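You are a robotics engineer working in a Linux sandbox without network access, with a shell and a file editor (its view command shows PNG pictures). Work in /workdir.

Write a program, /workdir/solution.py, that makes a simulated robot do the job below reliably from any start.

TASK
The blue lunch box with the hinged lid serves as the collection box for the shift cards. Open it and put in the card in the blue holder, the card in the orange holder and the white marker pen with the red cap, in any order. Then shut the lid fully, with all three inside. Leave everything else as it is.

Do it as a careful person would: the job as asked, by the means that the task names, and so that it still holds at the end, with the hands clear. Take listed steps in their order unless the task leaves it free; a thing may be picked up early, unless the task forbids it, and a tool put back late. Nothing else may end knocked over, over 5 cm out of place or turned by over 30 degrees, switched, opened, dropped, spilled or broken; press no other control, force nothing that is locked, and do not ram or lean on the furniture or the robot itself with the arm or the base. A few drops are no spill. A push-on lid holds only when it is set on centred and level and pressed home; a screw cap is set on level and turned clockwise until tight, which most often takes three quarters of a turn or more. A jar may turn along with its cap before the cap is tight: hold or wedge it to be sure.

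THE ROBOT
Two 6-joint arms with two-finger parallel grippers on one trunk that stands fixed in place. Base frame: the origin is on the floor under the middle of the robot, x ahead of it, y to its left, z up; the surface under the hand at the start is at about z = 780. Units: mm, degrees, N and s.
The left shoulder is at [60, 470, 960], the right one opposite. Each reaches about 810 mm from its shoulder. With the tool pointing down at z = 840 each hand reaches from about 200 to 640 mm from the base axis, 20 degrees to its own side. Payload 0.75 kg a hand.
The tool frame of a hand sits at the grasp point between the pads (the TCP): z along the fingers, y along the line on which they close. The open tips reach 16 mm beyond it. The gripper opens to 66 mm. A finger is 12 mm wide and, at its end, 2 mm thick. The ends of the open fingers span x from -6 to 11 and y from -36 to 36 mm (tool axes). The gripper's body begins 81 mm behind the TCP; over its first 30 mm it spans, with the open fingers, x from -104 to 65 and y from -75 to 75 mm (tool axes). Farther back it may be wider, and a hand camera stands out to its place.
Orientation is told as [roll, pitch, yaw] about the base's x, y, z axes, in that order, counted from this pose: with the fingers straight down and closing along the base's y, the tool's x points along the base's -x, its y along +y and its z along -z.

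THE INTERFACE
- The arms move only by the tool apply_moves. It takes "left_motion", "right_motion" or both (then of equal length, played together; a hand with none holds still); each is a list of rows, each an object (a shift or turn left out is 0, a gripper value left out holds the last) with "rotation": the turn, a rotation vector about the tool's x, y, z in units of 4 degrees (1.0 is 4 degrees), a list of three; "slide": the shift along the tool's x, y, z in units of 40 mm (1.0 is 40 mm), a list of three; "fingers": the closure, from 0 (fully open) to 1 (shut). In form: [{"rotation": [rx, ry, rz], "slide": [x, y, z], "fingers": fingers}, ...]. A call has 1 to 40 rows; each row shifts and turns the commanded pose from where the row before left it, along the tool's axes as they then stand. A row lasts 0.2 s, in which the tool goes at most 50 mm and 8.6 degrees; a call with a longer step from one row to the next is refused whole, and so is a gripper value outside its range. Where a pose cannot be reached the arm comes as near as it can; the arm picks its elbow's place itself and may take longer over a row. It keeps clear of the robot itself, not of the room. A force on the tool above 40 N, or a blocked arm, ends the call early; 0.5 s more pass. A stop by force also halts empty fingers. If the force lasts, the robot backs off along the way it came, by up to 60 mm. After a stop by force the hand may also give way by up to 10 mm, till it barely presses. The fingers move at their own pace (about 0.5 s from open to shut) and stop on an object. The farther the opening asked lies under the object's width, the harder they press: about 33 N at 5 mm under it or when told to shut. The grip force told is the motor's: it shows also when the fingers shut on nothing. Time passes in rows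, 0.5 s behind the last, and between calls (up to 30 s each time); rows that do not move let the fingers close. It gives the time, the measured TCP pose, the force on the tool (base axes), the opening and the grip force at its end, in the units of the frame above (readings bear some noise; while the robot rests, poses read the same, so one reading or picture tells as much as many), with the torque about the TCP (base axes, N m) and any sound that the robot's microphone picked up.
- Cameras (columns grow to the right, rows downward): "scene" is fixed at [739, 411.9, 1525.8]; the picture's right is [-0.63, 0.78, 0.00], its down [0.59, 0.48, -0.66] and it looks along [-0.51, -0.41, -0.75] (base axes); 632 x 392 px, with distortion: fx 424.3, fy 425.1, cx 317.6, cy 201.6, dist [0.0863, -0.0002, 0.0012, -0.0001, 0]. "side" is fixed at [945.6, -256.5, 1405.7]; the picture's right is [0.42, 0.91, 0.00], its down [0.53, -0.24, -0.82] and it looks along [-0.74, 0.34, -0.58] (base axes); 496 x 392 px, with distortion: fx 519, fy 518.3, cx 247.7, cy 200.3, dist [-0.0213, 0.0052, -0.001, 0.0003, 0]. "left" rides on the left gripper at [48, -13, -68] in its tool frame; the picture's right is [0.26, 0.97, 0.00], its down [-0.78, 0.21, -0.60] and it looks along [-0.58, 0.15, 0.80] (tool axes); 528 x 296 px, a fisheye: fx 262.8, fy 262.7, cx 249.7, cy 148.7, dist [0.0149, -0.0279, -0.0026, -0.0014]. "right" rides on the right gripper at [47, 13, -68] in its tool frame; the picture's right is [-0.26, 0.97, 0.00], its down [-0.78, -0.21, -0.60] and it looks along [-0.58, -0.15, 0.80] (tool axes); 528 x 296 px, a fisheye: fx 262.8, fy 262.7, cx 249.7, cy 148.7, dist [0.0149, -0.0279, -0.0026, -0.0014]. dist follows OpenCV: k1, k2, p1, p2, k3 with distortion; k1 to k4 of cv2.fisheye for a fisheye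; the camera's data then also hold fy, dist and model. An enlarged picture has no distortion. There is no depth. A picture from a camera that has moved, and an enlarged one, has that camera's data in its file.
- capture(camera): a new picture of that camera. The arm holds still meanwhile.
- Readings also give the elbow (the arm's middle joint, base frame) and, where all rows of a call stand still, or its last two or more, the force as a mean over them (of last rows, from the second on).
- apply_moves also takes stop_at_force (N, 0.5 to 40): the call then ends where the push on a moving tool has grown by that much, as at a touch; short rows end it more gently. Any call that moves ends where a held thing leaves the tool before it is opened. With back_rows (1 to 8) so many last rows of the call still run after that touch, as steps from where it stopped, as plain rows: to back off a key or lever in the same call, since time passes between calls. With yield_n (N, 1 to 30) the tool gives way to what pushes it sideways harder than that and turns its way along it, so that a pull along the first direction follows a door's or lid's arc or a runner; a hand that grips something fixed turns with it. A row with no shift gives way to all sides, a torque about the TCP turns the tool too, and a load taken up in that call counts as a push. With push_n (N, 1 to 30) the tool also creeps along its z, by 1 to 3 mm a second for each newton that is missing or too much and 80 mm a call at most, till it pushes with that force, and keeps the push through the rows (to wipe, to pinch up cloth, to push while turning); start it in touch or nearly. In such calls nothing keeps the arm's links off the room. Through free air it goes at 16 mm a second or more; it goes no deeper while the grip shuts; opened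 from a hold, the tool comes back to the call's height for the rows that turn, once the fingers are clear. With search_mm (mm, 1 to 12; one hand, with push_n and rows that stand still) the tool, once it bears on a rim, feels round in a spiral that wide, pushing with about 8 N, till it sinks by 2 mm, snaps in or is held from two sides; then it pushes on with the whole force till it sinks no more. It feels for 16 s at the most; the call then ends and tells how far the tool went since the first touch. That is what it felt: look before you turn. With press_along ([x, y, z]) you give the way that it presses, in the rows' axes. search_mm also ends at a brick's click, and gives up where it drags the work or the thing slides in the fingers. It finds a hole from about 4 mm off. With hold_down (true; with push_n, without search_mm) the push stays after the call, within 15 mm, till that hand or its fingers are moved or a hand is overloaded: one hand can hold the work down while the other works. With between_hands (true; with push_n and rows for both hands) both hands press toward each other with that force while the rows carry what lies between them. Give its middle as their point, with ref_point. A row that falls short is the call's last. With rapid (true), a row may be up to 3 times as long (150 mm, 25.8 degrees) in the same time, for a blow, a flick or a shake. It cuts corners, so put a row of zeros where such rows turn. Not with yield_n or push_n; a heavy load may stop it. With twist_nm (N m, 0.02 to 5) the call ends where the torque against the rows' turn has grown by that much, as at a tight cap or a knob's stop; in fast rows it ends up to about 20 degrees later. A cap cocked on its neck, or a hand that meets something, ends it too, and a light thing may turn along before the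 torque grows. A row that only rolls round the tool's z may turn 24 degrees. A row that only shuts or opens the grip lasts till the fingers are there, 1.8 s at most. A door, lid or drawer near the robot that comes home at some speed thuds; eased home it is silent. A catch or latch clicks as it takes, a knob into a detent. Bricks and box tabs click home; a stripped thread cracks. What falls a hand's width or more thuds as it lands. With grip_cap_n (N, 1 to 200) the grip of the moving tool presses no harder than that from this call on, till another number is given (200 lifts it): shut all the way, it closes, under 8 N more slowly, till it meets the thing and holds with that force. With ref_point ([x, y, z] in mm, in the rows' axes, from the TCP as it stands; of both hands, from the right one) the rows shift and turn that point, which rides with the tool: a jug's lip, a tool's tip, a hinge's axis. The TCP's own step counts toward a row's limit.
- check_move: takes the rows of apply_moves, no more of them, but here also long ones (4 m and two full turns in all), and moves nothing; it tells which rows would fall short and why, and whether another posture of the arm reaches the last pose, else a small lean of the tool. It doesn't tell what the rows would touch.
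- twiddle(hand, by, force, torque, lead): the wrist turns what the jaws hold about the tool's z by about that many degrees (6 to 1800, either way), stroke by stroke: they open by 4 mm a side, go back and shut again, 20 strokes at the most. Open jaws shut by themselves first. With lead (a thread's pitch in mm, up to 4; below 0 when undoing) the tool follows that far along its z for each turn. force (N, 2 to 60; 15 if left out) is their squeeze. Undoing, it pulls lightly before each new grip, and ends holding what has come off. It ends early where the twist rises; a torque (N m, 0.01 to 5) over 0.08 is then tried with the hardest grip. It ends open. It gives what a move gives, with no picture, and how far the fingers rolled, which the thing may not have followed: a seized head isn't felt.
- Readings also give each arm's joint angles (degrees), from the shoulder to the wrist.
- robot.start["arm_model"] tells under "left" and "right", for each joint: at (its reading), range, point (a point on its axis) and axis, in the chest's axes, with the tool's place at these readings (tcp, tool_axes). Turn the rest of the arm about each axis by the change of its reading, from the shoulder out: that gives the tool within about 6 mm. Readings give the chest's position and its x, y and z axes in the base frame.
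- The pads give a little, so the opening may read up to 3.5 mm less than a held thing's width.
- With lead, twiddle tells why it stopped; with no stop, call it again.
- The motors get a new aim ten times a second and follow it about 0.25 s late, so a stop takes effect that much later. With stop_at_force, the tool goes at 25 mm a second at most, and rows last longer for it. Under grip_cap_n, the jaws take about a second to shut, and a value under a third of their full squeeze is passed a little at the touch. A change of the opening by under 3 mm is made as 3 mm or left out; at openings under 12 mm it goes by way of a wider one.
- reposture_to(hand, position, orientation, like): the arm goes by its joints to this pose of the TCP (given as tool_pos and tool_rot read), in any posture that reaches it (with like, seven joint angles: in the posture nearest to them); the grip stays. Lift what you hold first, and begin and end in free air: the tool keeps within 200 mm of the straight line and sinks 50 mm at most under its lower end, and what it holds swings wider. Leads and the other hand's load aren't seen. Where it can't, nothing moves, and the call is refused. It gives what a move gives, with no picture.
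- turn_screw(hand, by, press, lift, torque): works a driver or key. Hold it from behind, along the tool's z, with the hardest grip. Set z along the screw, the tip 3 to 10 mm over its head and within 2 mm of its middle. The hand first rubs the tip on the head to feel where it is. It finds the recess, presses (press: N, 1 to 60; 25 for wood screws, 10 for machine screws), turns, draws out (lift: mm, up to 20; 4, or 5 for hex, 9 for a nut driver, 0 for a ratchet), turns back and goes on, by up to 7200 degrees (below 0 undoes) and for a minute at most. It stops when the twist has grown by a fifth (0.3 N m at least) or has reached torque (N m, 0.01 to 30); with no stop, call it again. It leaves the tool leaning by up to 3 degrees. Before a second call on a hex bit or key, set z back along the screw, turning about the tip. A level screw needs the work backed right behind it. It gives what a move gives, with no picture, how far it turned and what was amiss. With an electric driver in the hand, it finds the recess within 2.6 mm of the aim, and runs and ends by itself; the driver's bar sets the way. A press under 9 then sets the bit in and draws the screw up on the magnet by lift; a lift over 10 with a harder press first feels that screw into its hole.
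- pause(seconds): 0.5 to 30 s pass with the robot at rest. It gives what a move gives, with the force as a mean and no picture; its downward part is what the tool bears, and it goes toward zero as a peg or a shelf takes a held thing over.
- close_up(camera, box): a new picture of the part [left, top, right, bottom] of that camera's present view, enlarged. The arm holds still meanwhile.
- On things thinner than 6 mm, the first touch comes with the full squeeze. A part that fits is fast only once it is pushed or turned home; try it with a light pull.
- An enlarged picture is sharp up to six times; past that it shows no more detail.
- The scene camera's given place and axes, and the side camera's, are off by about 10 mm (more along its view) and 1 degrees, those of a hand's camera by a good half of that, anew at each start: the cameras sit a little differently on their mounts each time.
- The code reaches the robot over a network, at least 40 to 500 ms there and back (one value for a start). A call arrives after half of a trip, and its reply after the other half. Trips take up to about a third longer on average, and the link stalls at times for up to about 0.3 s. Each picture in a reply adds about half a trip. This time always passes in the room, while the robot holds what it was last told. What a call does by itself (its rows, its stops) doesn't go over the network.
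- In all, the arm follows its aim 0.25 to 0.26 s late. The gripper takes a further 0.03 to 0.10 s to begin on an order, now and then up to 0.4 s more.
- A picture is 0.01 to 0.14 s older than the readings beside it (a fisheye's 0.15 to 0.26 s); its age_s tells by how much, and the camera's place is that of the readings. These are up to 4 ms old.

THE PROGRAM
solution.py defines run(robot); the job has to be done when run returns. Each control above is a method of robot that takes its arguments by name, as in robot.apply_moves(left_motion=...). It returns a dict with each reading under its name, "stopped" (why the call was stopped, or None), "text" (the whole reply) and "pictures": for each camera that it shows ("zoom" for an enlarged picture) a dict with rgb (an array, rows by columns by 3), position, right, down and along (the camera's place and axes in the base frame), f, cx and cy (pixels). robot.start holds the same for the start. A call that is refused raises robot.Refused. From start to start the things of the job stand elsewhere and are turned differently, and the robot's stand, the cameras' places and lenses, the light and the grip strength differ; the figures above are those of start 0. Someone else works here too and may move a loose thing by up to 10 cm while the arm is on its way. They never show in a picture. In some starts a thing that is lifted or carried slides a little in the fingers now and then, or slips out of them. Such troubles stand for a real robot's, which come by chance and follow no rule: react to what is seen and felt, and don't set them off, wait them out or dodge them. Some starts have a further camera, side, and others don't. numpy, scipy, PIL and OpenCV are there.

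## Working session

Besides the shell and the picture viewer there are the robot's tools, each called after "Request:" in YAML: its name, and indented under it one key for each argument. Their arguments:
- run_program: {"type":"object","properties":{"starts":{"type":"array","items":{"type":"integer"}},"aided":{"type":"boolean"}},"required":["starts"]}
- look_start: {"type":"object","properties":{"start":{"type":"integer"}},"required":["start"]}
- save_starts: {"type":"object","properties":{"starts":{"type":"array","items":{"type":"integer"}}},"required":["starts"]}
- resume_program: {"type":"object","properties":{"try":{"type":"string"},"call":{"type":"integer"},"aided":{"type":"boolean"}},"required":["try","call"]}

Start 0 reads:
time_s: 0.0
left_tool_pos: [262.8, 123.7, 1072.7]
left_tool_rot: [0.6, 0.3, 0.0]
left_wrist_force: [-0.9, 0.2, 0.4]
left_wrist_torque: [-0.08, 0.02, -0.02]
left_width: 66.1
left_finger_force: 0.0
left_joint angles: [59.6, 8.8, 0.0, 76.5, 0.0, 95.5, 59.6]
left_elbow: [113.0, 380.0, 1247.2]
right_tool_pos: [280.6, -70.8, 1071.6]
right_tool_rot: [-0.7, 0.3, 0.0]
right_wrist_force: [-0.2, -0.3, 0.3]
right_wrist_torque: [0.04, -0.02, 0.0]
right_width: 66.1
right_finger_force: 0.1
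right_joint angles: [61.1, 21.2, 0.0, 58.7, 0.0, 100.9, 61.0]
right_elbow: [139.1, -326.8, 1217.9]
chest position: [-0.2, 0.0, 960.0]
chest axes: [[1.0, -0.0004, 0.0], [0.0004, 1.0, 0.0], [0.0, 0.0, 1.0]]
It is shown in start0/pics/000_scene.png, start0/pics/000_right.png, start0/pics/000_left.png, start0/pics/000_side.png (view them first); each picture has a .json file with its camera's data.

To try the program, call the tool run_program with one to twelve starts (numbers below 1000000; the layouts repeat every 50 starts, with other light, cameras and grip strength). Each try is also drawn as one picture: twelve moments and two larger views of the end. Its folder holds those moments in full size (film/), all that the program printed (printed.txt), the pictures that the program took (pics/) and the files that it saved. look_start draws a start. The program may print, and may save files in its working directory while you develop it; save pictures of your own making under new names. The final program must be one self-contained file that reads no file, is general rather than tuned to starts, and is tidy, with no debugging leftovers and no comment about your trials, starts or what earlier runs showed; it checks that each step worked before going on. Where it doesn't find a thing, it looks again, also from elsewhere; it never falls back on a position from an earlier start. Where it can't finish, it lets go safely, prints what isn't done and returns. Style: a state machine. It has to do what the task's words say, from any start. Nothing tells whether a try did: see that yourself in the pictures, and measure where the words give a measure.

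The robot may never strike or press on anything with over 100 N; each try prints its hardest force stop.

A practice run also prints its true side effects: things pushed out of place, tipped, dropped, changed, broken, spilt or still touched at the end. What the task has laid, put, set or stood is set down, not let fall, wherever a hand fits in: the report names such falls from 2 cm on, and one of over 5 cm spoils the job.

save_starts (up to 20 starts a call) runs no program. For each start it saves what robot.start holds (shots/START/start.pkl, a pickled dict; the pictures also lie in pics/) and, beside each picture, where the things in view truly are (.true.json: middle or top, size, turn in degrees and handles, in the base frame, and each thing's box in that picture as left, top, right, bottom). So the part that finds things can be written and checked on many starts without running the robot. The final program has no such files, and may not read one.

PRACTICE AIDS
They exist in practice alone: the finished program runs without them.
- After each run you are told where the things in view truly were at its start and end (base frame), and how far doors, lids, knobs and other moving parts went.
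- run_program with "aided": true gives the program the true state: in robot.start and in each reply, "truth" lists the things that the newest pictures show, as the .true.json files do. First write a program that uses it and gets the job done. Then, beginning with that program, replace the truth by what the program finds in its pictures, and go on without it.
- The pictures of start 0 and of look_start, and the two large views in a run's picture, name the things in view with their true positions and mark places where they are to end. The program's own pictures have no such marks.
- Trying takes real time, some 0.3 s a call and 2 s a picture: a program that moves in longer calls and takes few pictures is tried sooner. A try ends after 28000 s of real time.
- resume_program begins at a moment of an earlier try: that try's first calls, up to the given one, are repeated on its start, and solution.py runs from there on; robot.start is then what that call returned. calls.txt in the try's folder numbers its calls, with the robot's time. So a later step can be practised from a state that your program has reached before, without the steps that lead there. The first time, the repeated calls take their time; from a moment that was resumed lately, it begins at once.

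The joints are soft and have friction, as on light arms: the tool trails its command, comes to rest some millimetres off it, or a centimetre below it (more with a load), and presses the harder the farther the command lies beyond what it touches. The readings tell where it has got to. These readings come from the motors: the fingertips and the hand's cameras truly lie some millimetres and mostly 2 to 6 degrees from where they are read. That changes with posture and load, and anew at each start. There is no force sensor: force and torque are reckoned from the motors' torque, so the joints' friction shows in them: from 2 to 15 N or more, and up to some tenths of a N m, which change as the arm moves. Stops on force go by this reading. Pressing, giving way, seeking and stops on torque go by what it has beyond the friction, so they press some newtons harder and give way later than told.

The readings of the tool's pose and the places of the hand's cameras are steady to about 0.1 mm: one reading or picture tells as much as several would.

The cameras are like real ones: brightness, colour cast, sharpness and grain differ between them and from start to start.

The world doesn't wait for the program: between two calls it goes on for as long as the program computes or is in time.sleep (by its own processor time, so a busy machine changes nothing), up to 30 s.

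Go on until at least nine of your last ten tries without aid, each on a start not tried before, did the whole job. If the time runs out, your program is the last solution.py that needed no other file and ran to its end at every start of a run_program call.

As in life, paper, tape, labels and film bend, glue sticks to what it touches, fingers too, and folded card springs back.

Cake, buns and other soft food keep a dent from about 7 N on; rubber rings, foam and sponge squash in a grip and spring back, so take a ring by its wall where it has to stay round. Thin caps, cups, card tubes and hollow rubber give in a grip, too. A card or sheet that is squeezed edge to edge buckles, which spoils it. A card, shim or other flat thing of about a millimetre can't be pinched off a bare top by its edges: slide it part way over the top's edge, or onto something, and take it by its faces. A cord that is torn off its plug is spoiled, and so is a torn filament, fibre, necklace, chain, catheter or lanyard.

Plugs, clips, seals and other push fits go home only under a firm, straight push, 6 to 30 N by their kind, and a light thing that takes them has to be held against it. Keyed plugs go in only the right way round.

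```bash
cd /workdir; ls -laR . | head -50; cat start0/pics/*.json; nproc; free -g; python3 -c "import cv2, numpy, scipy; print(cv2.__version__, numpy.__version__, scipy.__version__)"
```

```text
.:
total 16
drwxr-xr-x  4 agent agent 4096 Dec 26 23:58 .
drwxr-xr-x 22 root  root  4096 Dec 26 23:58 ..
drwxr-xr-x  2 agent agent 4096 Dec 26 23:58 pics
drwxr-xr-x  3 agent agent 4096 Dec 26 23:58 start0

./pics:
total 8
drwxr-xr-x 2 agent agent 4096 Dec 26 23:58 .
drwxr-xr-x 4 agent agent 4096 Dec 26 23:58 ..

./start0:
total 12
drwxr-xr-x 3 agent agent 4096 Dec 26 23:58 .
drwxr-xr-x 4 agent agent 4096 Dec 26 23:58 ..
drwxr-xr-x 2 agent agent 4096 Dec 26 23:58 pics

./start0/pics:
total 1164
drwxr-xr-x 2 agent agent   4096 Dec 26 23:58 .
drwxr-xr-x 3 agent agent   4096 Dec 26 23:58 ..
-rw-r--r-- 1 agent agent    274 Jan  1  1970 000_left.json
-rw-r--r-- 1 agent agent 217895 Jan  1  1970 000_left.png
-rw-r--r-- 1 agent agent    275 Jan  1  1970 000_right.json
-rw-r--r-- 1 agent agent 221799 Jan  1  1970 000_right.png
-rw-r--r-- 1 agent agent    274 Jan  1  1970 000_scene.json
-rw-r--r-- 1 agent agent 412210 Jan  1  1970 000_scene.png
-rw-r--r-- 1 agent agent    273 Jan  1  1970 000_side.json
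-rw-r--r-- 1 agent agent 303280 Jan  1  1970 000_side.png
{"position": [214.2, 111.0, 1141.4], "right": [-0.2554, 0.9668, 0.0122], "down": [0.7792, 0.1983, 0.5946], "along": [0.5724, 0.1614, -0.8039], "f": 262.8, "cx": 249.7, "cy": 148.7, "fy": 262.7, "dist": [0.0149, -0.0279, -0.0026, -0.0014], "model": "fisheye", "age_s": 0.248}{"position": [234.1, -57.4, 1139.3], "right": [0.2574, 0.9663, -0.0118], "down": [0.7788, -0.2002, 0.5945], "along": [0.5721, -0.1621, -0.804], "f": 262.8, "cx": 249.7, "cy": 148.7, "fy": 262.7, "dist": [0.0149, -0.0279, -0.0026, -0.0014], "model": "fisheye", "age_s": 0.235}{"position": [739.0, 411.9, 1525.8], "right": [-0.6302, 0.7764, 0.0], "down": [0.5859, 0.4755, -0.6562], "along": [-0.5095, -0.4135, -0.7546], "f": 424.3, "cx": 317.6, "cy": 201.6, "fy": 425.1, "dist": [0.0863, -0.0002, 0.0012, -0.0001, 0], "model": "radial", "age_s": 0.09}{"position": [945.6, -256.5, 1405.7], "right": [0.4184, 0.9082, 0.0], "down": [0.5258, -0.2423, -0.8154], "along": [-0.7406, 0.3412, -0.5789], "f": 519.0, "cx": 247.7, "cy": 200.3, "fy": 518.3, "dist": [-0.0213, 0.0052, -0.001, 0.0003, 0], "model": "radial", "age_s": 0.09}2
               total        used        free      shared  buff/cache   available
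Mem:               3           0           3           0           0           3
Swap:              0           0           0
4.12.0 2.3.5 1.16.1
```

View /workdir/start0/pics/000_scene.png

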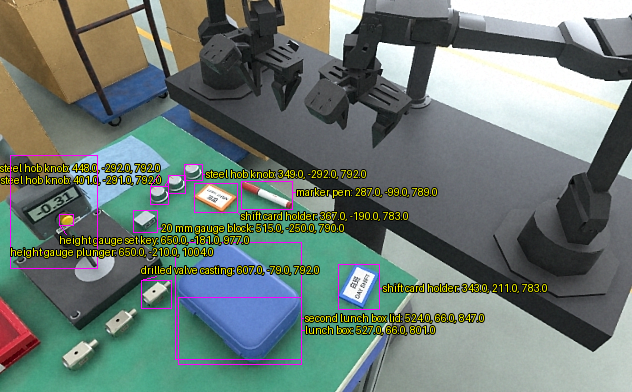

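View /workdir/start0/pics/000_side.png

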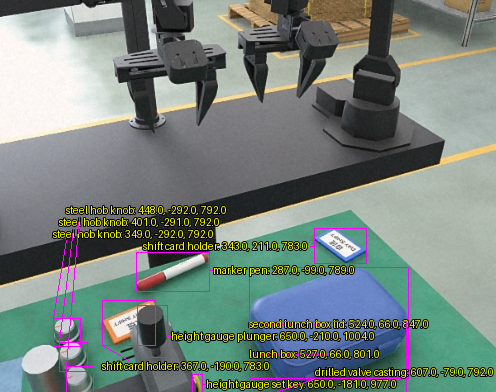

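View /workdir/start0/pics/000_left.png

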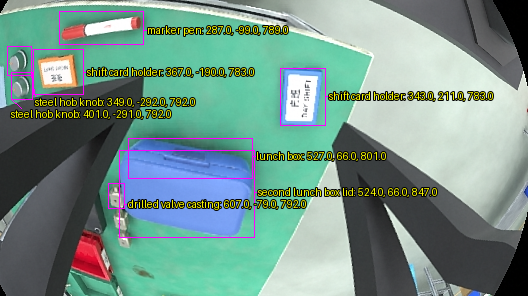

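View /workdir/start0/pics/000_right.png

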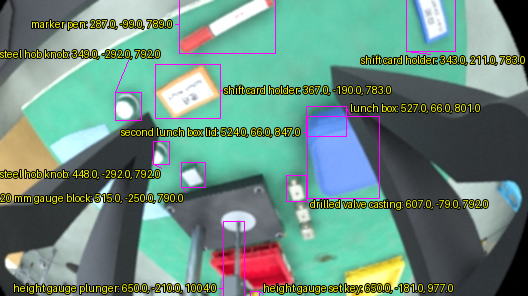

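Request:
save_starts:
  starts: [0,1,2,3,4,5,6,7,8,9,10,11,12,13,14,15,16,17,18,19]

```text
shots/0: start.pkl, pics/000_scene.true.json, pics/000_right.true.json, pics/000_left.true.json, pics/000_side.true.json
shots/1: start.pkl, pics/000_scene.true.json, pics/000_right.true.json, pics/000_left.true.json, pics/000_side.true.json
shots/2: start.pkl, pics/000_scene.true.json, pics/000_right.true.json, pics/000_left.true.json, pics/000_side.true.json
shots/3: start.pkl, pics/000_scene.true.json, pics/000_right.true.json, pics/000_left.true.json, pics/000_side.true.json
shots/4: start.pkl, pics/000_scene.true.json, pics/000_right.true.json, pics/000_left.true.json, pics/000_side.true.json
shots/5: start.pkl, pics/000_scene.true.json, pics/000_right.true.json, pics/000_left.true.json, pics/000_side.true.json
shots/6: start.pkl, pics/000_scene.true.json, pics/000_right.true.json, pics/000_left.true.json, pics/000_side.true.json
shots/7: start.pkl, pics/000_scene.true.json, pics/000_right.true.json, pics/000_left.true.json, pics/000_side.true.json
shots/8: start.pkl, pics/000_scene.true.json, pics/000_right.true.json, pics/000_left.true.json, pics/000_side.true.json
shots/9: start.pkl, pics/000_scene.true.json, pics/000_right.true.json, pics/000_left.true.json, pics/000_side.true.json
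shots/10: start.pkl, pics/000_scene.true.json, pics/000_right.true.json, pics/000_left.true.json, pics/000_side.true.json
shots/11: start.pkl, pics/000_scene.true.json, pics/000_right.true.json, pics/000_left.true.json, pics/000_side.true.json
shots/12: start.pkl, pics/000_scene.true.json, pics/000_right.true.json, pics/000_left.true.json, pics/000_side.true.json
shots/13: start.pkl, pics/000_scene.true.json, pics/000_right.true.json, pics/000_left.true.json, pics/000_side.true.json
shots/14: start.pkl, pics/000_scene.true.json, pics/000_right.true.json, pics/000_left.true.json, pics/000_side.true.json
shots/15: start.pkl, pics/000_scene.true.json, pics/000_right.true.json, pics/000_left.true.json, pics/000_side.true.json
shots/16: start.pkl, pics/000_scene.true.json, pics/000_right.true.json, pics/000_left.true.json, pics/000_side.true.json
shots/17: start.pkl, pics/000_scene.true.json, pics/000_right.true.json, pics/000_left.true.json, pics/000_side.true.json
shots/18: start.pkl, pics/000_scene.true.json, pics/000_right.true.json, pics/000_left.true.json, pics/000_side.true.json
shots/19: start.pkl, pics/000_scene.true.json, pics/000_right.true.json, pics/000_left.true.json, pics/000_side.true.json
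```

Request:
look_start:
  start: 1

```text
time_s: 0.0
left_tool_pos: [313.1, 166.2, 1072.8]
left_tool_rot: [0.5, 0.4, 0.0]
left_wrist_force: [0.4, -0.8, 0.2]
left_wrist_torque: [0.04, -0.03, -0.02]
left_width: 66.0
left_finger_force: 0.1
left_joint angles: [50.2, 7.6, 0.0, 78.0, 0.0, 95.1, 50.2]
left_elbow: [122.9, 394.1, 1250.1]
right_tool_pos: [267.2, -112.8, 1073.4]
right_tool_rot: [-0.5, 0.3, 0.1]
right_wrist_force: [-0.5, -0.7, -0.6]
right_wrist_torque: [0.03, -0.02, -0.02]
right_width: 66.0
right_finger_force: 0.1
right_joint angles: [59.9, 11.2, 0.0, 73.0, 0.1, 96.5, 59.7]
right_elbow: [119.0, -369.1, 1243.1]
chest position: [-0.1, 0.2, 959.9]
chest axes: [[1.0, 0.0, 0.0], [0.0, 1.0, 0.0], [0.0, 0.0, 1.0]]
pictures: runs/002_start1/pics/000_scene.png, runs/002_start1/pics/000_right.png, runs/002_start1/pics/000_left.png, runs/002_start1/pics/000_side.png
```

```bash
cd /workdir; cat shots/0/pics/000_scene.true.json; echo; python3 -c "
import pickle
d=pickle.load(open('shots/0/start.pkl','rb'))
for k,v in d.items():
    if k=='pictures':
        for c,p in v.items(): print(c,{a:(b.shape if a=='rgb' else b) for a,b in p.items()})
    else: print(k,':',v)
"
```

```text
{"time_s": 0.0, "things": [{"name": "second lunch box lid", "centre": [524.0, 66.0, 847.0], "handles": [[455.0, 66.0, 830.0]], "moves": "turns", "axis": [0.0, 1.0, 0.0], "pivot": [598.0, 66.0, 824.0], "now": -0.0, "shut_open": [0.0, 105.0], "box": [175, 242, 301, 359]}, {"name": "shift card holder", "centre": [343.0, 211.0, 783.0], "size": [86.0, 54.0, 6.0], "yaw": -168.0, "tilt": 0, "foot_top_z": [780.0, 786.0], "box": [338, 264, 379, 309]}, {"name": "shift card holder", "centre": [367.0, -190.0, 783.0], "size": [86.0, 54.0, 6.0], "yaw": -82.0, "tilt": 0, "foot_top_z": [780.0, 786.0], "box": [194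, 183, 237, 212]}, {"name": "marker pen", "centre": [287.0, -99.0, 789.0], "size": [135.0, 20.0, 18.0], "yaw": -80.0, "tilt": 0, "foot_top_z": [780.0, 798.0], "box": [241, 181, 292, 209]}, {"name": "steel hob knob", "centre": [349.0, -292.0, 792.0], "size": [40.0, 40.0, 24.0], "yaw": 176.0, "tilt": 0, "foot_top_z": [780.0, 804.0], "box": [184, 164, 202, 180]}, {"name": "steel hob knob", "centre": [401.0, -291.0, 792.0], "size": [40.0, 40.0, 24.0], "yaw": -180.0, "tilt": 0, "foot_top_z": [780.0, 804.0], "box": [168, 175, 185, 193]}, {"name": "lunch box", "centre": [527.0, 66.0, 801.0], "size": [210.0, 138.0, 43.0], "yaw": -90.0, "tilt": 0, "foot_top_z": [780.0, 823.0], "box": [178, 297, 301, 364]}, {"name": "steel hob knob", "centre": [448.0, -292.0, 792.0], "size": [40.0, 40.0, 24.0], "yaw": -177.0, "tilt": 0, "foot_top_z": [780.0, 804.0], "box": [150, 186, 168, 204]}, {"name": "height gauge set key", "centre": [650.0, -181.0, 977.0], "handles": [[650.0, -174.0, 977.0]], "moves": "slides", "axis": [0.0, -1.0, 0.0], "now": -0.0, "shut_open": [0.0, 5.0], "box": [59, 214, 73, 225]}, {"name": "height gauge plunger", "centre": [650.0, -210.0, 1004.0], "handles": [[650.0, -210.0, 1075.0]], "moves": "slides", "axis": [0.0, 0.0, 1.0], "now": -0.0, "shut_open": [0.0, 60.0], "box": [10, 155, 97, 268]}, {"name": "20 mm gauge block", "centre": [515.0, -250.0, 790.0], "size": [35.0, 30.0, 20.0], "yaw": -176.0, "tilt": 0, "foot_top_z": [780.0, 800.0], "box": [133, 210, 157, 232]}, {"name": "drilled valve casting", "centre": [607.0, -79.0, 792.0], "size": [52.0, 28.0, 24.0], "yaw": 180.0, "tilt": 0, "foot_top_z": [780.0, 804.0], "box": [141, 280, 171, 308]}]}
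stopped : None
text : time_s: 0.0
left_tool_pos: [262.8, 123.7, 1072.7]
left_tool_rot: [0.6, 0.3, 0.0]
left_wrist_force: [-0.9, 0.2, 0.4]
left_wrist_torque: [-0.08, 0.02, -0.02]
left_width: 66.1
left_finger_force: 0.0
left_joint angles: [59.6, 8.8, 0.0, 76.5, 0.0, 95.5, 59.6]
left_elbow: [113.0, 380.0, 1247.2]
right_tool_pos: [280.6, -70.8, 1071.6]
right_tool_rot: [-0.7, 0.3, 0.0]
right_wrist_force: [-0.2, -0.3, 0.3]
right_wrist_torque: [0.04, -0.02, 0.0]
right_width: 66.1
right_finger_force: 0.1
right_joint angles: [61.1, 21.2, 0.0, 58.7, 0.0, 100.9, 61.0]
right_elbow: [139.1, -326.8, 1217.9]
chest position: [-0.2, 0.0, 960.0]
chest axes: [[1.0, -0.0004, 0.0], [0.0004, 1.0, 0.0], [0.0, 0.0, 1.0]]
time_s : 0.0
left_tool_pos : [262.8, 123.7, 1072.7]
left_tool_rot : [0.6, 0.3, 0.0]
left_wrist_force : [-0.9, 0.2, 0.4]
left_wrist_torque : [-0.08, 0.02, -0.02]
left_width : 66.1
left_finger_force : 0.0
left_joint angles : [59.6, 8.8, 0.0, 76.5, 0.0, 95.5, 59.6]
left_elbow : [113.0, 380.0, 1247.2]
right_tool_pos : [280.6, -70.8, 1071.6]
right_tool_rot : [-0.7, 0.3, 0.0]
right_wrist_force : [-0.2, -0.3, 0.3]
right_wrist_torque : [0.04, -0.02, 0.0]
right_width : 66.1
right_finger_force : 0.1
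right_joint angles : [61.1, 21.2, 0.0, 58.7, 0.0, 100.9, 61.0]
right_elbow : [139.1, -326.8, 1217.9]
chest position : [-0.2, 0.0, 960.0]
chest axes : [[1.0, -0.0004, 0.0], [0.0004, 1.0, 0.0], [0.0, 0.0, 1.0]]
scene {'position': array([ 739. ,  411.9, 1525.8]), 'right': array([-0.6302,  0.7764,  0.    ]), 'down': array([ 0.5859,  0.4755, -0.6562]), 'along': array([-0.5095, -0.4135, -0.7546]), 'f': 424.3, 'cx': 317.6, 'cy': 201.6, 'fy': 425.1, 'dist': array([ 0.0863, -0.0002,  0.0012, -0.0001,  0.    ]), 'model': 'radial', 'age_s': 0.09, 'rgb': (392, 632, 3)}
right {'position': array([ 234.1,  -57.4, 1139.3]), 'right': array([ 0.2574,  0.9663, -0.0118]), 'down': array([ 0.7788, -0.2002,  0.5945]), 'along': array([ 0.5721, -0.1621, -0.804 ]), 'f': 262.8, 'cx': 249.7, 'cy': 148.7, 'fy': 262.7, 'dist': array([ 0.0149, -0.0279, -0.0026, -0.0014]), 'model': 'fisheye', 'age_s': 0.235, 'rgb': (296, 528, 3)}
left {'position': array([ 214.2,  111. , 1141.4]), 'right': array([-0.2554,  0.9668,  0.0122]), 'down': array([0.7792, 0.1983, 0.5946]), 'along': array([ 0.5724,  0.1614, -0.8039]), 'f': 262.8, 'cx': 249.7, 'cy': 148.7, 'fy': 262.7, 'dist': array([ 0.0149, -0.0279, -0.0026, -0.0014]), 'model': 'fisheye', 'age_s': 0.248, 'rgb': (296, 528, 3)}
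side {'position': array([ 945.6, -256.5, 1405.7]), 'right': array([0.4184, 0.9082, 0.    ]), 'down': array([ 0.5258, -0.2423, -0.8154]), 'along': array([-0.7406,  0.3412, -0.5789]), 'f': 519.0, 'cx': 247.7, 'cy': 200.3, 'fy': 518.3, 'dist': array([-0.0213,  0.0052, -0.001 ,  0.0003,  0.    ]), 'model': 'radial', 'age_s': 0.09, 'rgb': (392, 496, 3)}
arm_model : {'left': {'at': [59.64, 8.76, 0.0, 76.45, 0.03, 95.48, 59.63], 'range': [[-175.0, 175.0], [-104.0, 70.0], [0.0, 0.0], [2.0, 178.0], [-175.0, 175.0], [-105.0, 126.0], [-175.0, 175.0]], 'point': [[60.0, 470.0, -48.0], [60.0, 470.0, 0.0], [60.0, 470.0, 0.0], [112.8, 379.8, 287.4], [213.6, 207.8, 304.1], [263.9, 121.9, 312.5], [263.3, 122.9, 207.8]], 'axis': [[0.0, 0.0, -1.0], [0.8628, 0.5055, 0.0], [0.0, 0.0, 0.0], [0.8628, 0.5055, 0.0], [-0.5037, 0.8598, -0.0835], [0.8629, 0.5054, -0.0005], [0.0065, -0.0102, 0.9999]], 'slides': [False, False, False, False, False, False, False], 'tcp': [262.7, 123.9, 112.8], 'tool_axes': [[-1.0, -0.0006, 0.0057], [-0.0006, 0.9999, 0.0102], [-0.0057, 0.0102, -0.9999]]}, 'right': {'at': [61.07, 21.16, 0.0, 58.66, 0.0, 100.95, 61.04], 'range': [[-175.0, 175.0], [-104.0, 70.0], [0.0, 0.0], [2.0, 178.0], [-175.0, 175.0], [-105.0, 126.0], [-175.0, 175.0]], 'point': [[60.0, -470.0, -48.1], [60.0, -470.0, 0.0], [60.0, -470.0, 0.0], [139.2, -326.6, 258.3], [234.5, -154.3, 293.6], [282.1, -68.2, 311.3], [281.4, -69.4, 206.6]], 'axis': [[0.0, 0.0, 1.0], [-0.8752, 0.4837, 0.0], [0.0, 0.0, 0.0], [-0.8752, 0.4837, 0.0], [0.4761, 0.8614, 0.1768], [-0.8752, 0.4837, 0.0001], [-0.0065, -0.0116, -0.9999]], 'slides': [False, False, False, False, False, False, False], 'tcp': [280.9, -70.5, 111.6], 'tool_axes': [[-1.0, 0.0002, 0.0057], [0.0001, 0.9999, -0.0116], [-0.0057, -0.0116, -0.9999]]}}
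```

Request:
save_starts:
  starts: [20,21,22,23,24,25,26,27,28,29,30,31,32,33,34,35,36,37,38,39]

```text
shots/20: start.pkl, pics/000_scene.true.json, pics/000_right.true.json, pics/000_left.true.json, pics/000_side.true.json
shots/21: start.pkl, pics/000_scene.true.json, pics/000_right.true.json, pics/000_left.true.json, pics/000_side.true.json
shots/22: start.pkl, pics/000_scene.true.json, pics/000_right.true.json, pics/000_left.true.json, pics/000_side.true.json
shots/23: start.pkl, pics/000_scene.true.json, pics/000_right.true.json, pics/000_left.true.json, pics/000_side.true.json
shots/24: start.pkl, pics/000_scene.true.json, pics/000_right.true.json, pics/000_left.true.json, pics/000_side.true.json
shots/25: start.pkl, pics/000_scene.true.json, pics/000_right.true.json, pics/000_left.true.json, pics/000_side.true.json
shots/26: start.pkl, pics/000_scene.true.json, pics/000_right.true.json, pics/000_left.true.json, pics/000_side.true.json
shots/27: start.pkl, pics/000_scene.true.json, pics/000_right.true.json, pics/000_left.true.json, pics/000_side.true.json
shots/28: start.pkl, pics/000_scene.true.json, pics/000_right.true.json, pics/000_left.true.json, pics/000_side.true.json
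shots/29: start.pkl, pics/000_scene.true.json, pics/000_right.true.json, pics/000_left.true.json, pics/000_side.true.json
shots/30: start.pkl, pics/000_scene.true.json, pics/000_right.true.json, pics/000_left.true.json, pics/000_side.true.json
shots/31: start.pkl, pics/000_scene.true.json, pics/000_right.true.json, pics/000_left.true.json, pics/000_side.true.json
shots/32: start.pkl, pics/000_scene.true.json, pics/000_right.true.json, pics/000_left.true.json, pics/000_side.true.json
shots/33: start.pkl, pics/000_scene.true.json, pics/000_right.true.json, pics/000_left.true.json, pics/000_side.true.json
shots/34: start.pkl, pics/000_scene.true.json, pics/000_right.true.json, pics/000_left.true.json, pics/000_side.true.json
shots/35: start.pkl, pics/000_scene.true.json, pics/000_right.true.json, pics/000_left.true.json, pics/000_side.true.json
shots/36: start.pkl, pics/000_scene.true.json, pics/000_right.true.json, pics/000_left.true.json, pics/000_side.true.json
shots/37: start.pkl, pics/000_scene.true.json, pics/000_right.true.json, pics/000_left.true.json, pics/000_side.true.json
shots/38: start.pkl, pics/000_scene.true.json, pics/000_right.true.json, pics/000_left.true.json, pics/000_side.true.json
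shots/39: start.pkl, pics/000_scene.true.json, pics/000_right.true.json, pics/000_left.true.json, pics/000_side.true.json
```

```bash
cd /workdir; mkdir -p dev tmp; cat > dev/common.py <<'EOF'
import pickle, json, numpy as np, cv2, glob, os
def load(s):
    return pickle.load(open(f'/workdir/shots/{s}/start.pkl','rb'))
def truth(s):
    out={}
    th=[]
    for f in sorted(glob.glob(f'/workdir/shots/{s}/pics/*.true.json')):
        for t in json.load(open(f))['things']:
            key=(t['name'],tuple(t['centre']))
            if key not in out: out[key]=t
    return list(out.values())
def montage(ims, cols, path, scale=1.0):
    h=max(i.shape[0] for i in ims); w=max(i.shape[1] for i in ims)
    rows=(len(ims)+cols-1)//cols
    M=np.zeros((rows*h,cols*w,3),np.uint8)
    for k,i in enumerate(ims):
        M[(k//cols)*h:(k//cols)*h+i.shape[0],(k%cols)*w:(k%cols)*w+i.shape[1]]=i
    if scale!=1: M=cv2.resize(M,None,fx=scale,fy=scale,interpolation=cv2.INTER_AREA if scale<1 else cv2.INTER_CUBIC)
    cv2.imwrite(path,M[...,::-1])
EOF
cd dev; python3 -c "
from common import *
for s in range(40):
    d=load(s); T=truth(s)
    print(s, list(d['pictures']), d['left_tool_pos'], d['right_tool_pos'], d['chest position'], np.round(d['pictures']['scene']['position']), d['pictures']['scene']['rgb'].shape)
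    for t in T:
        if any(k in t['name'] for k in ['lunch','card','marker']): print('    ',{k:v for k,v in t.items() if k not in('box','tilt','moves','now')})
    print('    other', [(t['name'],t['centre']) for t in T if not any(k in t['name'] for k in ['lunch','card','marker'])]) if s<3 else 0
" | cut -c1-420 | head -90
python3 -c "
from common import *
for g in range(0,40,9):
    ims=[]
    for s in range(g,min(40,g+9)):
        im=load(s)['pictures']['scene']['rgb'].copy(); cv2.putText(im,str(s),(5,25),0,0.9,(255,0,255),2); ims.append(im)
    montage(ims,3,f'../tmp/scene{g}.png')
"
```

```text
0 ['scene', 'right', 'left', 'side'] [262.8, 123.7, 1072.7] [280.6, -70.8, 1071.6] [-0.2, 0.0, 960.0] [ 739.  412. 1526.] (392, 632, 3)
     {'name': 'second lunch box lid', 'centre': [524.0, 66.0, 847.0], 'handles': [[455.0, 66.0, 830.0]], 'axis': [0.0, 1.0, 0.0], 'pivot': [598.0, 66.0, 824.0], 'shut_open': [0.0, 105.0]}
     {'name': 'shift card holder', 'centre': [343.0, 211.0, 783.0], 'size': [86.0, 54.0, 6.0], 'yaw': -168.0, 'foot_top_z': [780.0, 786.0]}
     {'name': 'shift card holder', 'centre': [367.0, -190.0, 783.0], 'size': [86.0, 54.0, 6.0], 'yaw': -82.0, 'foot_top_z': [780.0, 786.0]}
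     {'name': 'marker pen', 'centre': [287.0, -99.0, 789.0], 'size': [135.0, 20.0, 18.0], 'yaw': -80.0, 'foot_top_z': [780.0, 798.0]}
     {'name': 'lunch box', 'centre': [527.0, 66.0, 801.0], 'size': [210.0, 138.0, 43.0], 'yaw': -90.0, 'foot_top_z': [780.0, 823.0]}
    other [('steel hob knob', [349.0, -292.0, 792.0]), ('steel hob knob', [401.0, -291.0, 792.0]), ('steel hob knob', [448.0, -292.0, 792.0]), ('height gauge set key', [650.0, -181.0, 977.0]), ('height gauge plunger', [650.0, -210.0, 1004.0]), ('20 mm gauge block', [515.0, -250.0, 790.0]), ('drilled valve casting', [607.0, -79.0, 792.0])]
1 ['scene', 'right', 'left', 'side'] [313.1, 166.2, 1072.8] [267.2, -112.8, 1073.4] [-0.1, 0.2, 959.9] [ 943.  -16. 1524.] (392, 632, 3)
     {'name': 'second lunch box lid', 'centre': [389.0, 32.0, 847.0], 'handles': [[320.0, 30.0, 830.0]], 'axis': [-0.02, 1.0, 0.0], 'pivot': [463.0, 34.0, 824.0], 'shut_open': [0.0, 105.0]}
     {'name': 'shift card holder', 'centre': [527.0, 213.0, 783.0], 'size': [86.0, 54.0, 6.0], 'yaw': 50.0, 'foot_top_z': [780.0, 786.0]}
     {'name': 'shift card holder', 'centre': [367.0, -153.0, 783.0], 'size': [86.0, 54.0, 6.0], 'yaw': -159.0, 'foot_top_z': [780.0, 786.0]}
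     {'name': 'marker pen', 'centre': [223.0, 29.0, 789.0], 'size': [135.0, 20.0, 18.0], 'yaw': 89.0, 'foot_top_z': [780.0, 798.0]}
     {'name': 'lunch box', 'centre': [392.0, 32.0, 801.0], 'size': [210.0, 138.0, 43.0], 'yaw': -89.0, 'foot_top_z': [780.0, 823.0]}
    other [('steel hob knob', [299.0, -292.0, 792.0]), ('steel hob knob', [351.0, -291.0, 792.0]), ('height gauge set key', [600.0, -181.0, 977.0]), ('height gauge plunger', [600.0, -210.0, 1004.0]), ('steel hob knob', [398.0, -292.0, 792.0]), ('20 mm gauge block', [465.0, -250.0, 790.0]), ('drilled valve casting', [557.0, -6.0, 792.0])]
2 ['scene', 'right', 'left', 'side'] [277.6, 84.4, 1072.3] [270.9, -102.5, 1072.3] [-0.1, 0.1, 960.2] [1069. -110. 1366.] (392, 632, 3)
     {'name': 'second lunch box lid', 'centre': [552.0, 14.0, 847.0], 'handles': [[548.0, -55.0, 830.0]], 'axis': [-1.0, 0.06, 0.0], 'pivot': [556.0, 88.0, 824.0], 'shut_open': [0.0, 105.0]}
     {'name': 'shift card holder', 'centre': [437.0, 159.0, 783.0], 'size': [86.0, 54.0, 6.0], 'yaw': -157.0, 'foot_top_z': [780.0, 786.0]}
     {'name': 'shift card holder', 'centre': [414.0, -234.0, 783.0], 'size': [86.0, 54.0, 6.0], 'yaw': 66.0, 'foot_top_z': [780.0, 786.0]}
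     {'name': 'marker pen', 'centre': [402.0, -140.0, 789.0], 'size': [135.0, 20.0, 18.0], 'yaw': -18.0, 'foot_top_z': [780.0, 798.0]}
     {'name': 'lunch box', 'centre': [552.0, 17.0, 801.0], 'size': [210.0, 138.0, 43.0], 'yaw': -3.0, 'foot_top_z': [780.0, 823.0]}
    other [('steel hob knob', [349.0, -342.0, 792.0]), ('steel hob knob', [401.0, -341.0, 792.0]), ('steel hob knob', [448.0, -342.0, 792.0]), ('height gauge set key', [650.0, -231.0, 977.0]), ('height gauge plunger', [650.0, -260.0, 1004.0]), ('20 mm gauge block', [515.0, -300.0, 790.0])]
3 ['scene', 'right', 'left', 'side'] [261.3, 126.0, 1072.8] [264.7, -118.3, 1112.1] [0.1, 0.1, 960.1] [ 881. -262. 1438.] (392, 632, 3)
     {'name': 'second lunch box lid', 'centre': [490.0, -33.0, 847.0], 'handles': [[421.0, -30.0, 830.0]], 'axis': [0.04, 1.0, 0.0], 'pivot': [564.0, -36.0, 824.0], 'shut_open': [0.0, 105.0]}
     {'name': 'shift card holder', 'centre': [391.0, 239.0, 783.0], 'size': [86.0, 54.0, 6.0], 'yaw': -7.0, 'foot_top_z': [780.0, 786.0]}
     {'name': 'shift card holder', 'centre': [371.0, -177.0, 783.0], 'size': [86.0, 54.0, 6.0], 'yaw': -95.0, 'foot_top_z': [780.0, 786.0]}
     {'name': 'marker pen', 'centre': [334.0, 74.0, 789.0], 'size': [135.0, 20.0, 18.0], 'yaw': 47.0, 'foot_top_z': [780.0, 798.0]}
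     {'name': 'lunch box', 'centre': [493.0, -33.0, 801.0], 'size': [210.0, 138.0, 43.0], 'yaw': -92.0, 'foot_top_z': [780.0, 823.0]}
4 ['scene', 'right', 'left', 'side'] [306.4, 178.0, 1125.7] [284.9, -52.1, 1072.2] [0.1, -0.1, 960.1] [ 360.  828. 1452.] (392, 632, 3)
     {'name': 'second lunch box lid', 'centre': [500.0, 32.0, 847.0], 'handles': [[566.0, 52.0, 830.0]], 'axis': [0.29, -0.96, 0.0], 'pivot': [429.0, 10.0, 824.0], 'shut_open': [0.0, 105.0]}
     {'name': 'shift card holder', 'centre': [542.0, 303.0, 783.0], 'size': [86.0, 54.0, 6.0], 'yaw': 72.0, 'foot_top_z': [780.0, 786.0]}
     {'name': 'shift card holder', 'centre': [343.0, -99.0, 783.0], 'size': [86.0, 54.0, 6.0], 'yaw': -112.0, 'foot_top_z': [780.0, 786.0]}
     {'name': 'marker pen', 'centre': [247.0, 67.0, 789.0], 'size': [135.0, 20.0, 18.0], 'yaw': -156.0, 'foot_top_z': [780.0, 798.0]}
     {'name': 'lunch box', 'centre': [497.0, 31.0, 801.0], 'size': [210.0, 138.0, 43.0], 'yaw': 107.0, 'foot_top_z': [780.0, 823.0]}
5 ['scene', 'right', 'left', 'side'] [267.7, 112.5, 1072.2] [275.6, -91.5, 1072.0] [0.1, -0.1, 960.2] [ 714.  480. 1439.] (392, 632, 3)
     {'name': 'second lunch box lid', 'centre': [363.0, 4.0, 847.0], 'handles': [[431.0, -6.0, 830.0]], 'axis': [-0.15, -0.99, 0.0], 'pivot': [290.0, 15.0, 824.0], 'shut_open': [0.0, 105.0]}
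     {'name': 'shift card holder', 'centre': [425.0, 184.0, 783.0], 'size': [86.0, 54.0, 6.0], 'yaw': 107.0, 'foot_top_z': [780.0, 786.0]}
     {'name': 'shift card holder', 'centre': [339.0, -174.0, 783.0], 'size': [86.0, 54.0, 6.0], 'yaw': -123.0, 'foot_top_z': [780.0, 786.0]}
     {'name': 'marker pen', 'centre': [247.0, -39.0, 789.0], 'size': [135.0, 20.0, 18.0], 'yaw': -86.0, 'foot_top_z': [780.0, 798.0]}
     {'name': 'lunch box', 'centre': [360.0, 5.0, 801.0], 'size': [210.0, 138.0, 43.0], 'yaw': 82.0, 'foot_top_z': [780.0, 823.0]}
6 ['scene', 'right', 'left', 'side'] [351.2, 227.3, 1073.4] [277.5, -83.4, 1071.3] [-0.1, -0.1, 960.1] [ 766.  342. 1521.] (392, 632, 3)
     {'name': 'second lunch box lid', 'centre': [368.0, 66.0, 847.0], 'handles': [[299.0, 70.0, 830.0]], 'axis': [0.06, 1.0, 0.0], 'pivot': [442.0, 62.0, 824.0], 'shut_open': [0.0, 105.0]}
     {'name': 'shift card holder', 'centre': [374.0, 258.0, 783.0], 'size': [86.0, 54.0, 6.0], 'yaw': -30.0, 'foot_top_z': [780.0, 786.0]}
     {'name': 'shift card holder', 'centre': [253.0, -185.0, 783.0], 'size': [86.0, 54.0, 6.0], 'yaw': -137.0, 'foot_top_z': [780.0, 786.0]}
     {'name': 'marker pen', 'centre': [219.0, -52.0, 789.0], 'size': [135.0, 20.0, 18.0], 'yaw': 83.0, 'foot_top_z': [780.0, 798.0]}
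     {'name': 'lunch box', 'centre': [371.0, 66.0, 801.0], 'size': [210.0, 138.0, 43.0], 'yaw': -93.0, 'foot_top_z': [780.0, 823.0]}
7 ['scene', 'right', 'left', 'side'] [263.5, 121.2, 1072.5] [312.9, -166.3, 1072.9] [-0.1, 0.1, 960.1] [ 741.  -86. 1534.] (392, 632, 3)
     {'name': 'second lunch box lid', 'centre': [392.0, 10.0, 847.0], 'handles': [[323.0, 10.0, 830.0]], 'axis': [0.0, 1.0, 0.0], 'pivot': [466.0, 10.0, 824.0], 'shut_open': [0.0, 105.0]}
     {'name': 'shift card holder', 'centre': [251.0, 148.0, 783.0], 'size': [86.0, 54.0, 6.0], 'yaw': -21.0, 'foot_top_z': [780.0, 786.0]}
     {'name': 'shift card holder', 'centre': [388.0, -174.0, 783.0], 'size': [86.0, 54.0, 6.0], 'yaw': -36.0, 'foot_top_z': [780.0, 786.0]}
     {'name': 'marker pen', 'centre': [274.0, -65.0, 789.0], 'size': [135.0, 20.0, 18.0], 'yaw': -70.0, 'foot_top_z': [780.0, 798.0]}
     {'name': 'lunch box', 'centre': [395.0, 10.0, 801.0], 'size': [210.0, 138.0, 43.0], 'yaw': -90.0, 'foot_top_z': [780.0, 823.0]}
8 ['scene', 'right', 'left', 'side'] [278.9, 80.9, 1072.2] [262.2, -124.0, 1116.7] [0.0, 0.0, 960.0] [ 601.  462. 1524.] (392, 632, 3)
     {'name': 'second lunch box lid', 'centre': [480.0, 13.0, 847.0], 'handles': [[479.0, -56.0, 830.0]], 'axis': [-1.0, 0.02, 0.0], 'pivot': [481.0, 87.0, 824.0], 'shut_open': [0.0, 105.0]}
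     {'name': 'shift card holder', 'centre': [412.0, 149.0, 783.0], 'size': [86.0, 54.0, 6.0], 'yaw': -135.0, 'foot_top_z': [780.0, 786.0]}
     {'name': 'shift card holder', 'centre': [477.0, -180.0, 783.0], 'size': [86.0, 54.0, 6.0], 'yaw': 146.0, 'foot_top_z': [780.0, 786.0]}
     {'name': 'marker pen', 'centre': [295.0, -96.0, 789.0], 'size': [135.0, 20.0, 18.0], 'yaw': 147.0, 'foot_top_z': [780.0, 798.0]}
     {'name': 'lunch box', 'centre': [480.0, 16.0, 801.0], 'size': [210.0, 138.0, 43.0], 'yaw': -1.0, 'foot_top_z': [780.0, 823.0]}
9 ['scene', 'right', 'left', 'side'] [271.7, 102.2, 1072.2] [303.7, -182.6, 1122.7] [0.1, 0.1, 960.0] [ 336.  558. 1528.] (392, 632, 3)
     {'name': 'second lunch box lid', 'centre': [507.0, -90.0, 847.0], 'handles': [[484.0, -155.0, 830.0]], 'axis': [-0.94, 0.33, 0.0], 'pivot': [532.0, -20.0, 824.0], 'shut_open': [0.0, 105.0]}
     {'name': 'shift card holder', 'centre': [551.0, 119.0, 783.0], 'size': [86.0, 54.0, 6.0], 'yaw': 11.0, 'foot_top_z': [780.0, 786.0]}
     {'name': 'shift card holder', 'centre': [466.0, -230.0, 783.0], 'size': [86.0, 54.0, 6.0], 'yaw': 180.0, 'foot_top_z': [780.0, 786.0]}
     {'name': 'marker pen', 'centre': [325.0, 61.0, 789.0], 'size': [135.0, 20.0, 18.0], 'yaw': 169.0, 'foot_top_z': [780.0, 798.0]}
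     {'name': 'lunch box', 'centre': [508.0, -87.0, 801.0], 'size': [210.0, 138.0, 43.0], 'yaw': -19.0, 'foot_top_z': [780.0, 823.0]}
10 ['scene', 'right', 'left', 'side'] [350.3, 229.4, 1073.7] [282.2, -66.6, 1071.4] [-0.2, -0.1, 960.0] [ 964.   20. 1381.] (392, 632, 3)
     {'name': 'second lunch box lid', 'centre': [470.0, 51.0, 847.0], 'handles': [[401.0, 47.0, 830.0]], 'axis': [-0.06, 1.0, 0.0], 'pivot': [544.0, 55.0, 824.0], 'shut_open': [0.0, 105.0]}
     {'name': 'shift card holder', 'centre': [382.0, 229.0, 783.0], 'size': [86.0, 54.0, 6.0], 'yaw': 37.0, 'foot_top_z': [780.0, 786.0]}
     {'name': 'shift card holder', 'centre': [338.0, -152.0, 783.0], 'size': [86.0, 54.0, 6.0], 'yaw': 31.0, 'foot_top_z': [780.0, 786.0]}
     {'name': 'marker pen', 'centre': [300.0, 126.0, 789.0], 'size': [135.0, 20.0, 18.0], 'yaw': 1.0, 'foot_top_z': [780.0, 798.0]}
     {'name': 'lunch box', 'centre': [473.0, 51.0, 801.0], 'size': [210.0, 138.0, 43.0], 'yaw': -87.0, 'foot_top_z': [780.0, 823.0]}
11 ['scene', 'right', 'left', 'side'] [313.7, 165.8, 1073.0] [260.8, -127.0, 1073.2] [-0.0, 0.0, 960.2] [ 914.  286. 1476.] (392, 632, 3)
     {'name': 'second lunch box lid', 'centre': [447.0, 1.0, 847.0], 'handles': [[438.0, -68.0, 830.0]], 'axis': [-0.99, 0.13, 0.0], 'pivot': [456.0, 74.0, 824.0], 'shut_open': [0.0, 105.0]}
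     {'name': 'shift card holder', 'centre': [519.0, 195.0, 783.0], 'size': [86.0, 54.0, 6.0], 'yaw': -168.0, 'foot_top_z': [780.0, 786.0]}
     {'name': 'shift card holder', 'centre': [293.0, -194.0, 783.0], 'size': [86.0, 54.0, 6.0], 'yaw': 177.0, 'foot_top_z': [780.0, 786.0]}
     {'name': 'marker pen', 'centre': [251.0, 16.0, 789.0], 'size': [135.0, 20.0, 18.0], 'yaw': 101.0, 'foot_top_z': [780.0, 798.0]}
     {'name': 'lunch box', 'centre': [447.0, 4.0, 801.0], 'size': [210.0, 138.0, 43.0], 'yaw': -8.0, 'foot_top_z': [780.0, 823.0]}Traceback (most recent call last):
  File "<string>", line 4, in <module>
    d=load(s); T=truth(s)
                 ~~~~~^^^
  File "/workdir/dev/common.py", line 9, in truth
    key=(t['name'],tuple(t['centre']))
                         ~^^^^^^^^^^
KeyError: 'centre'
```

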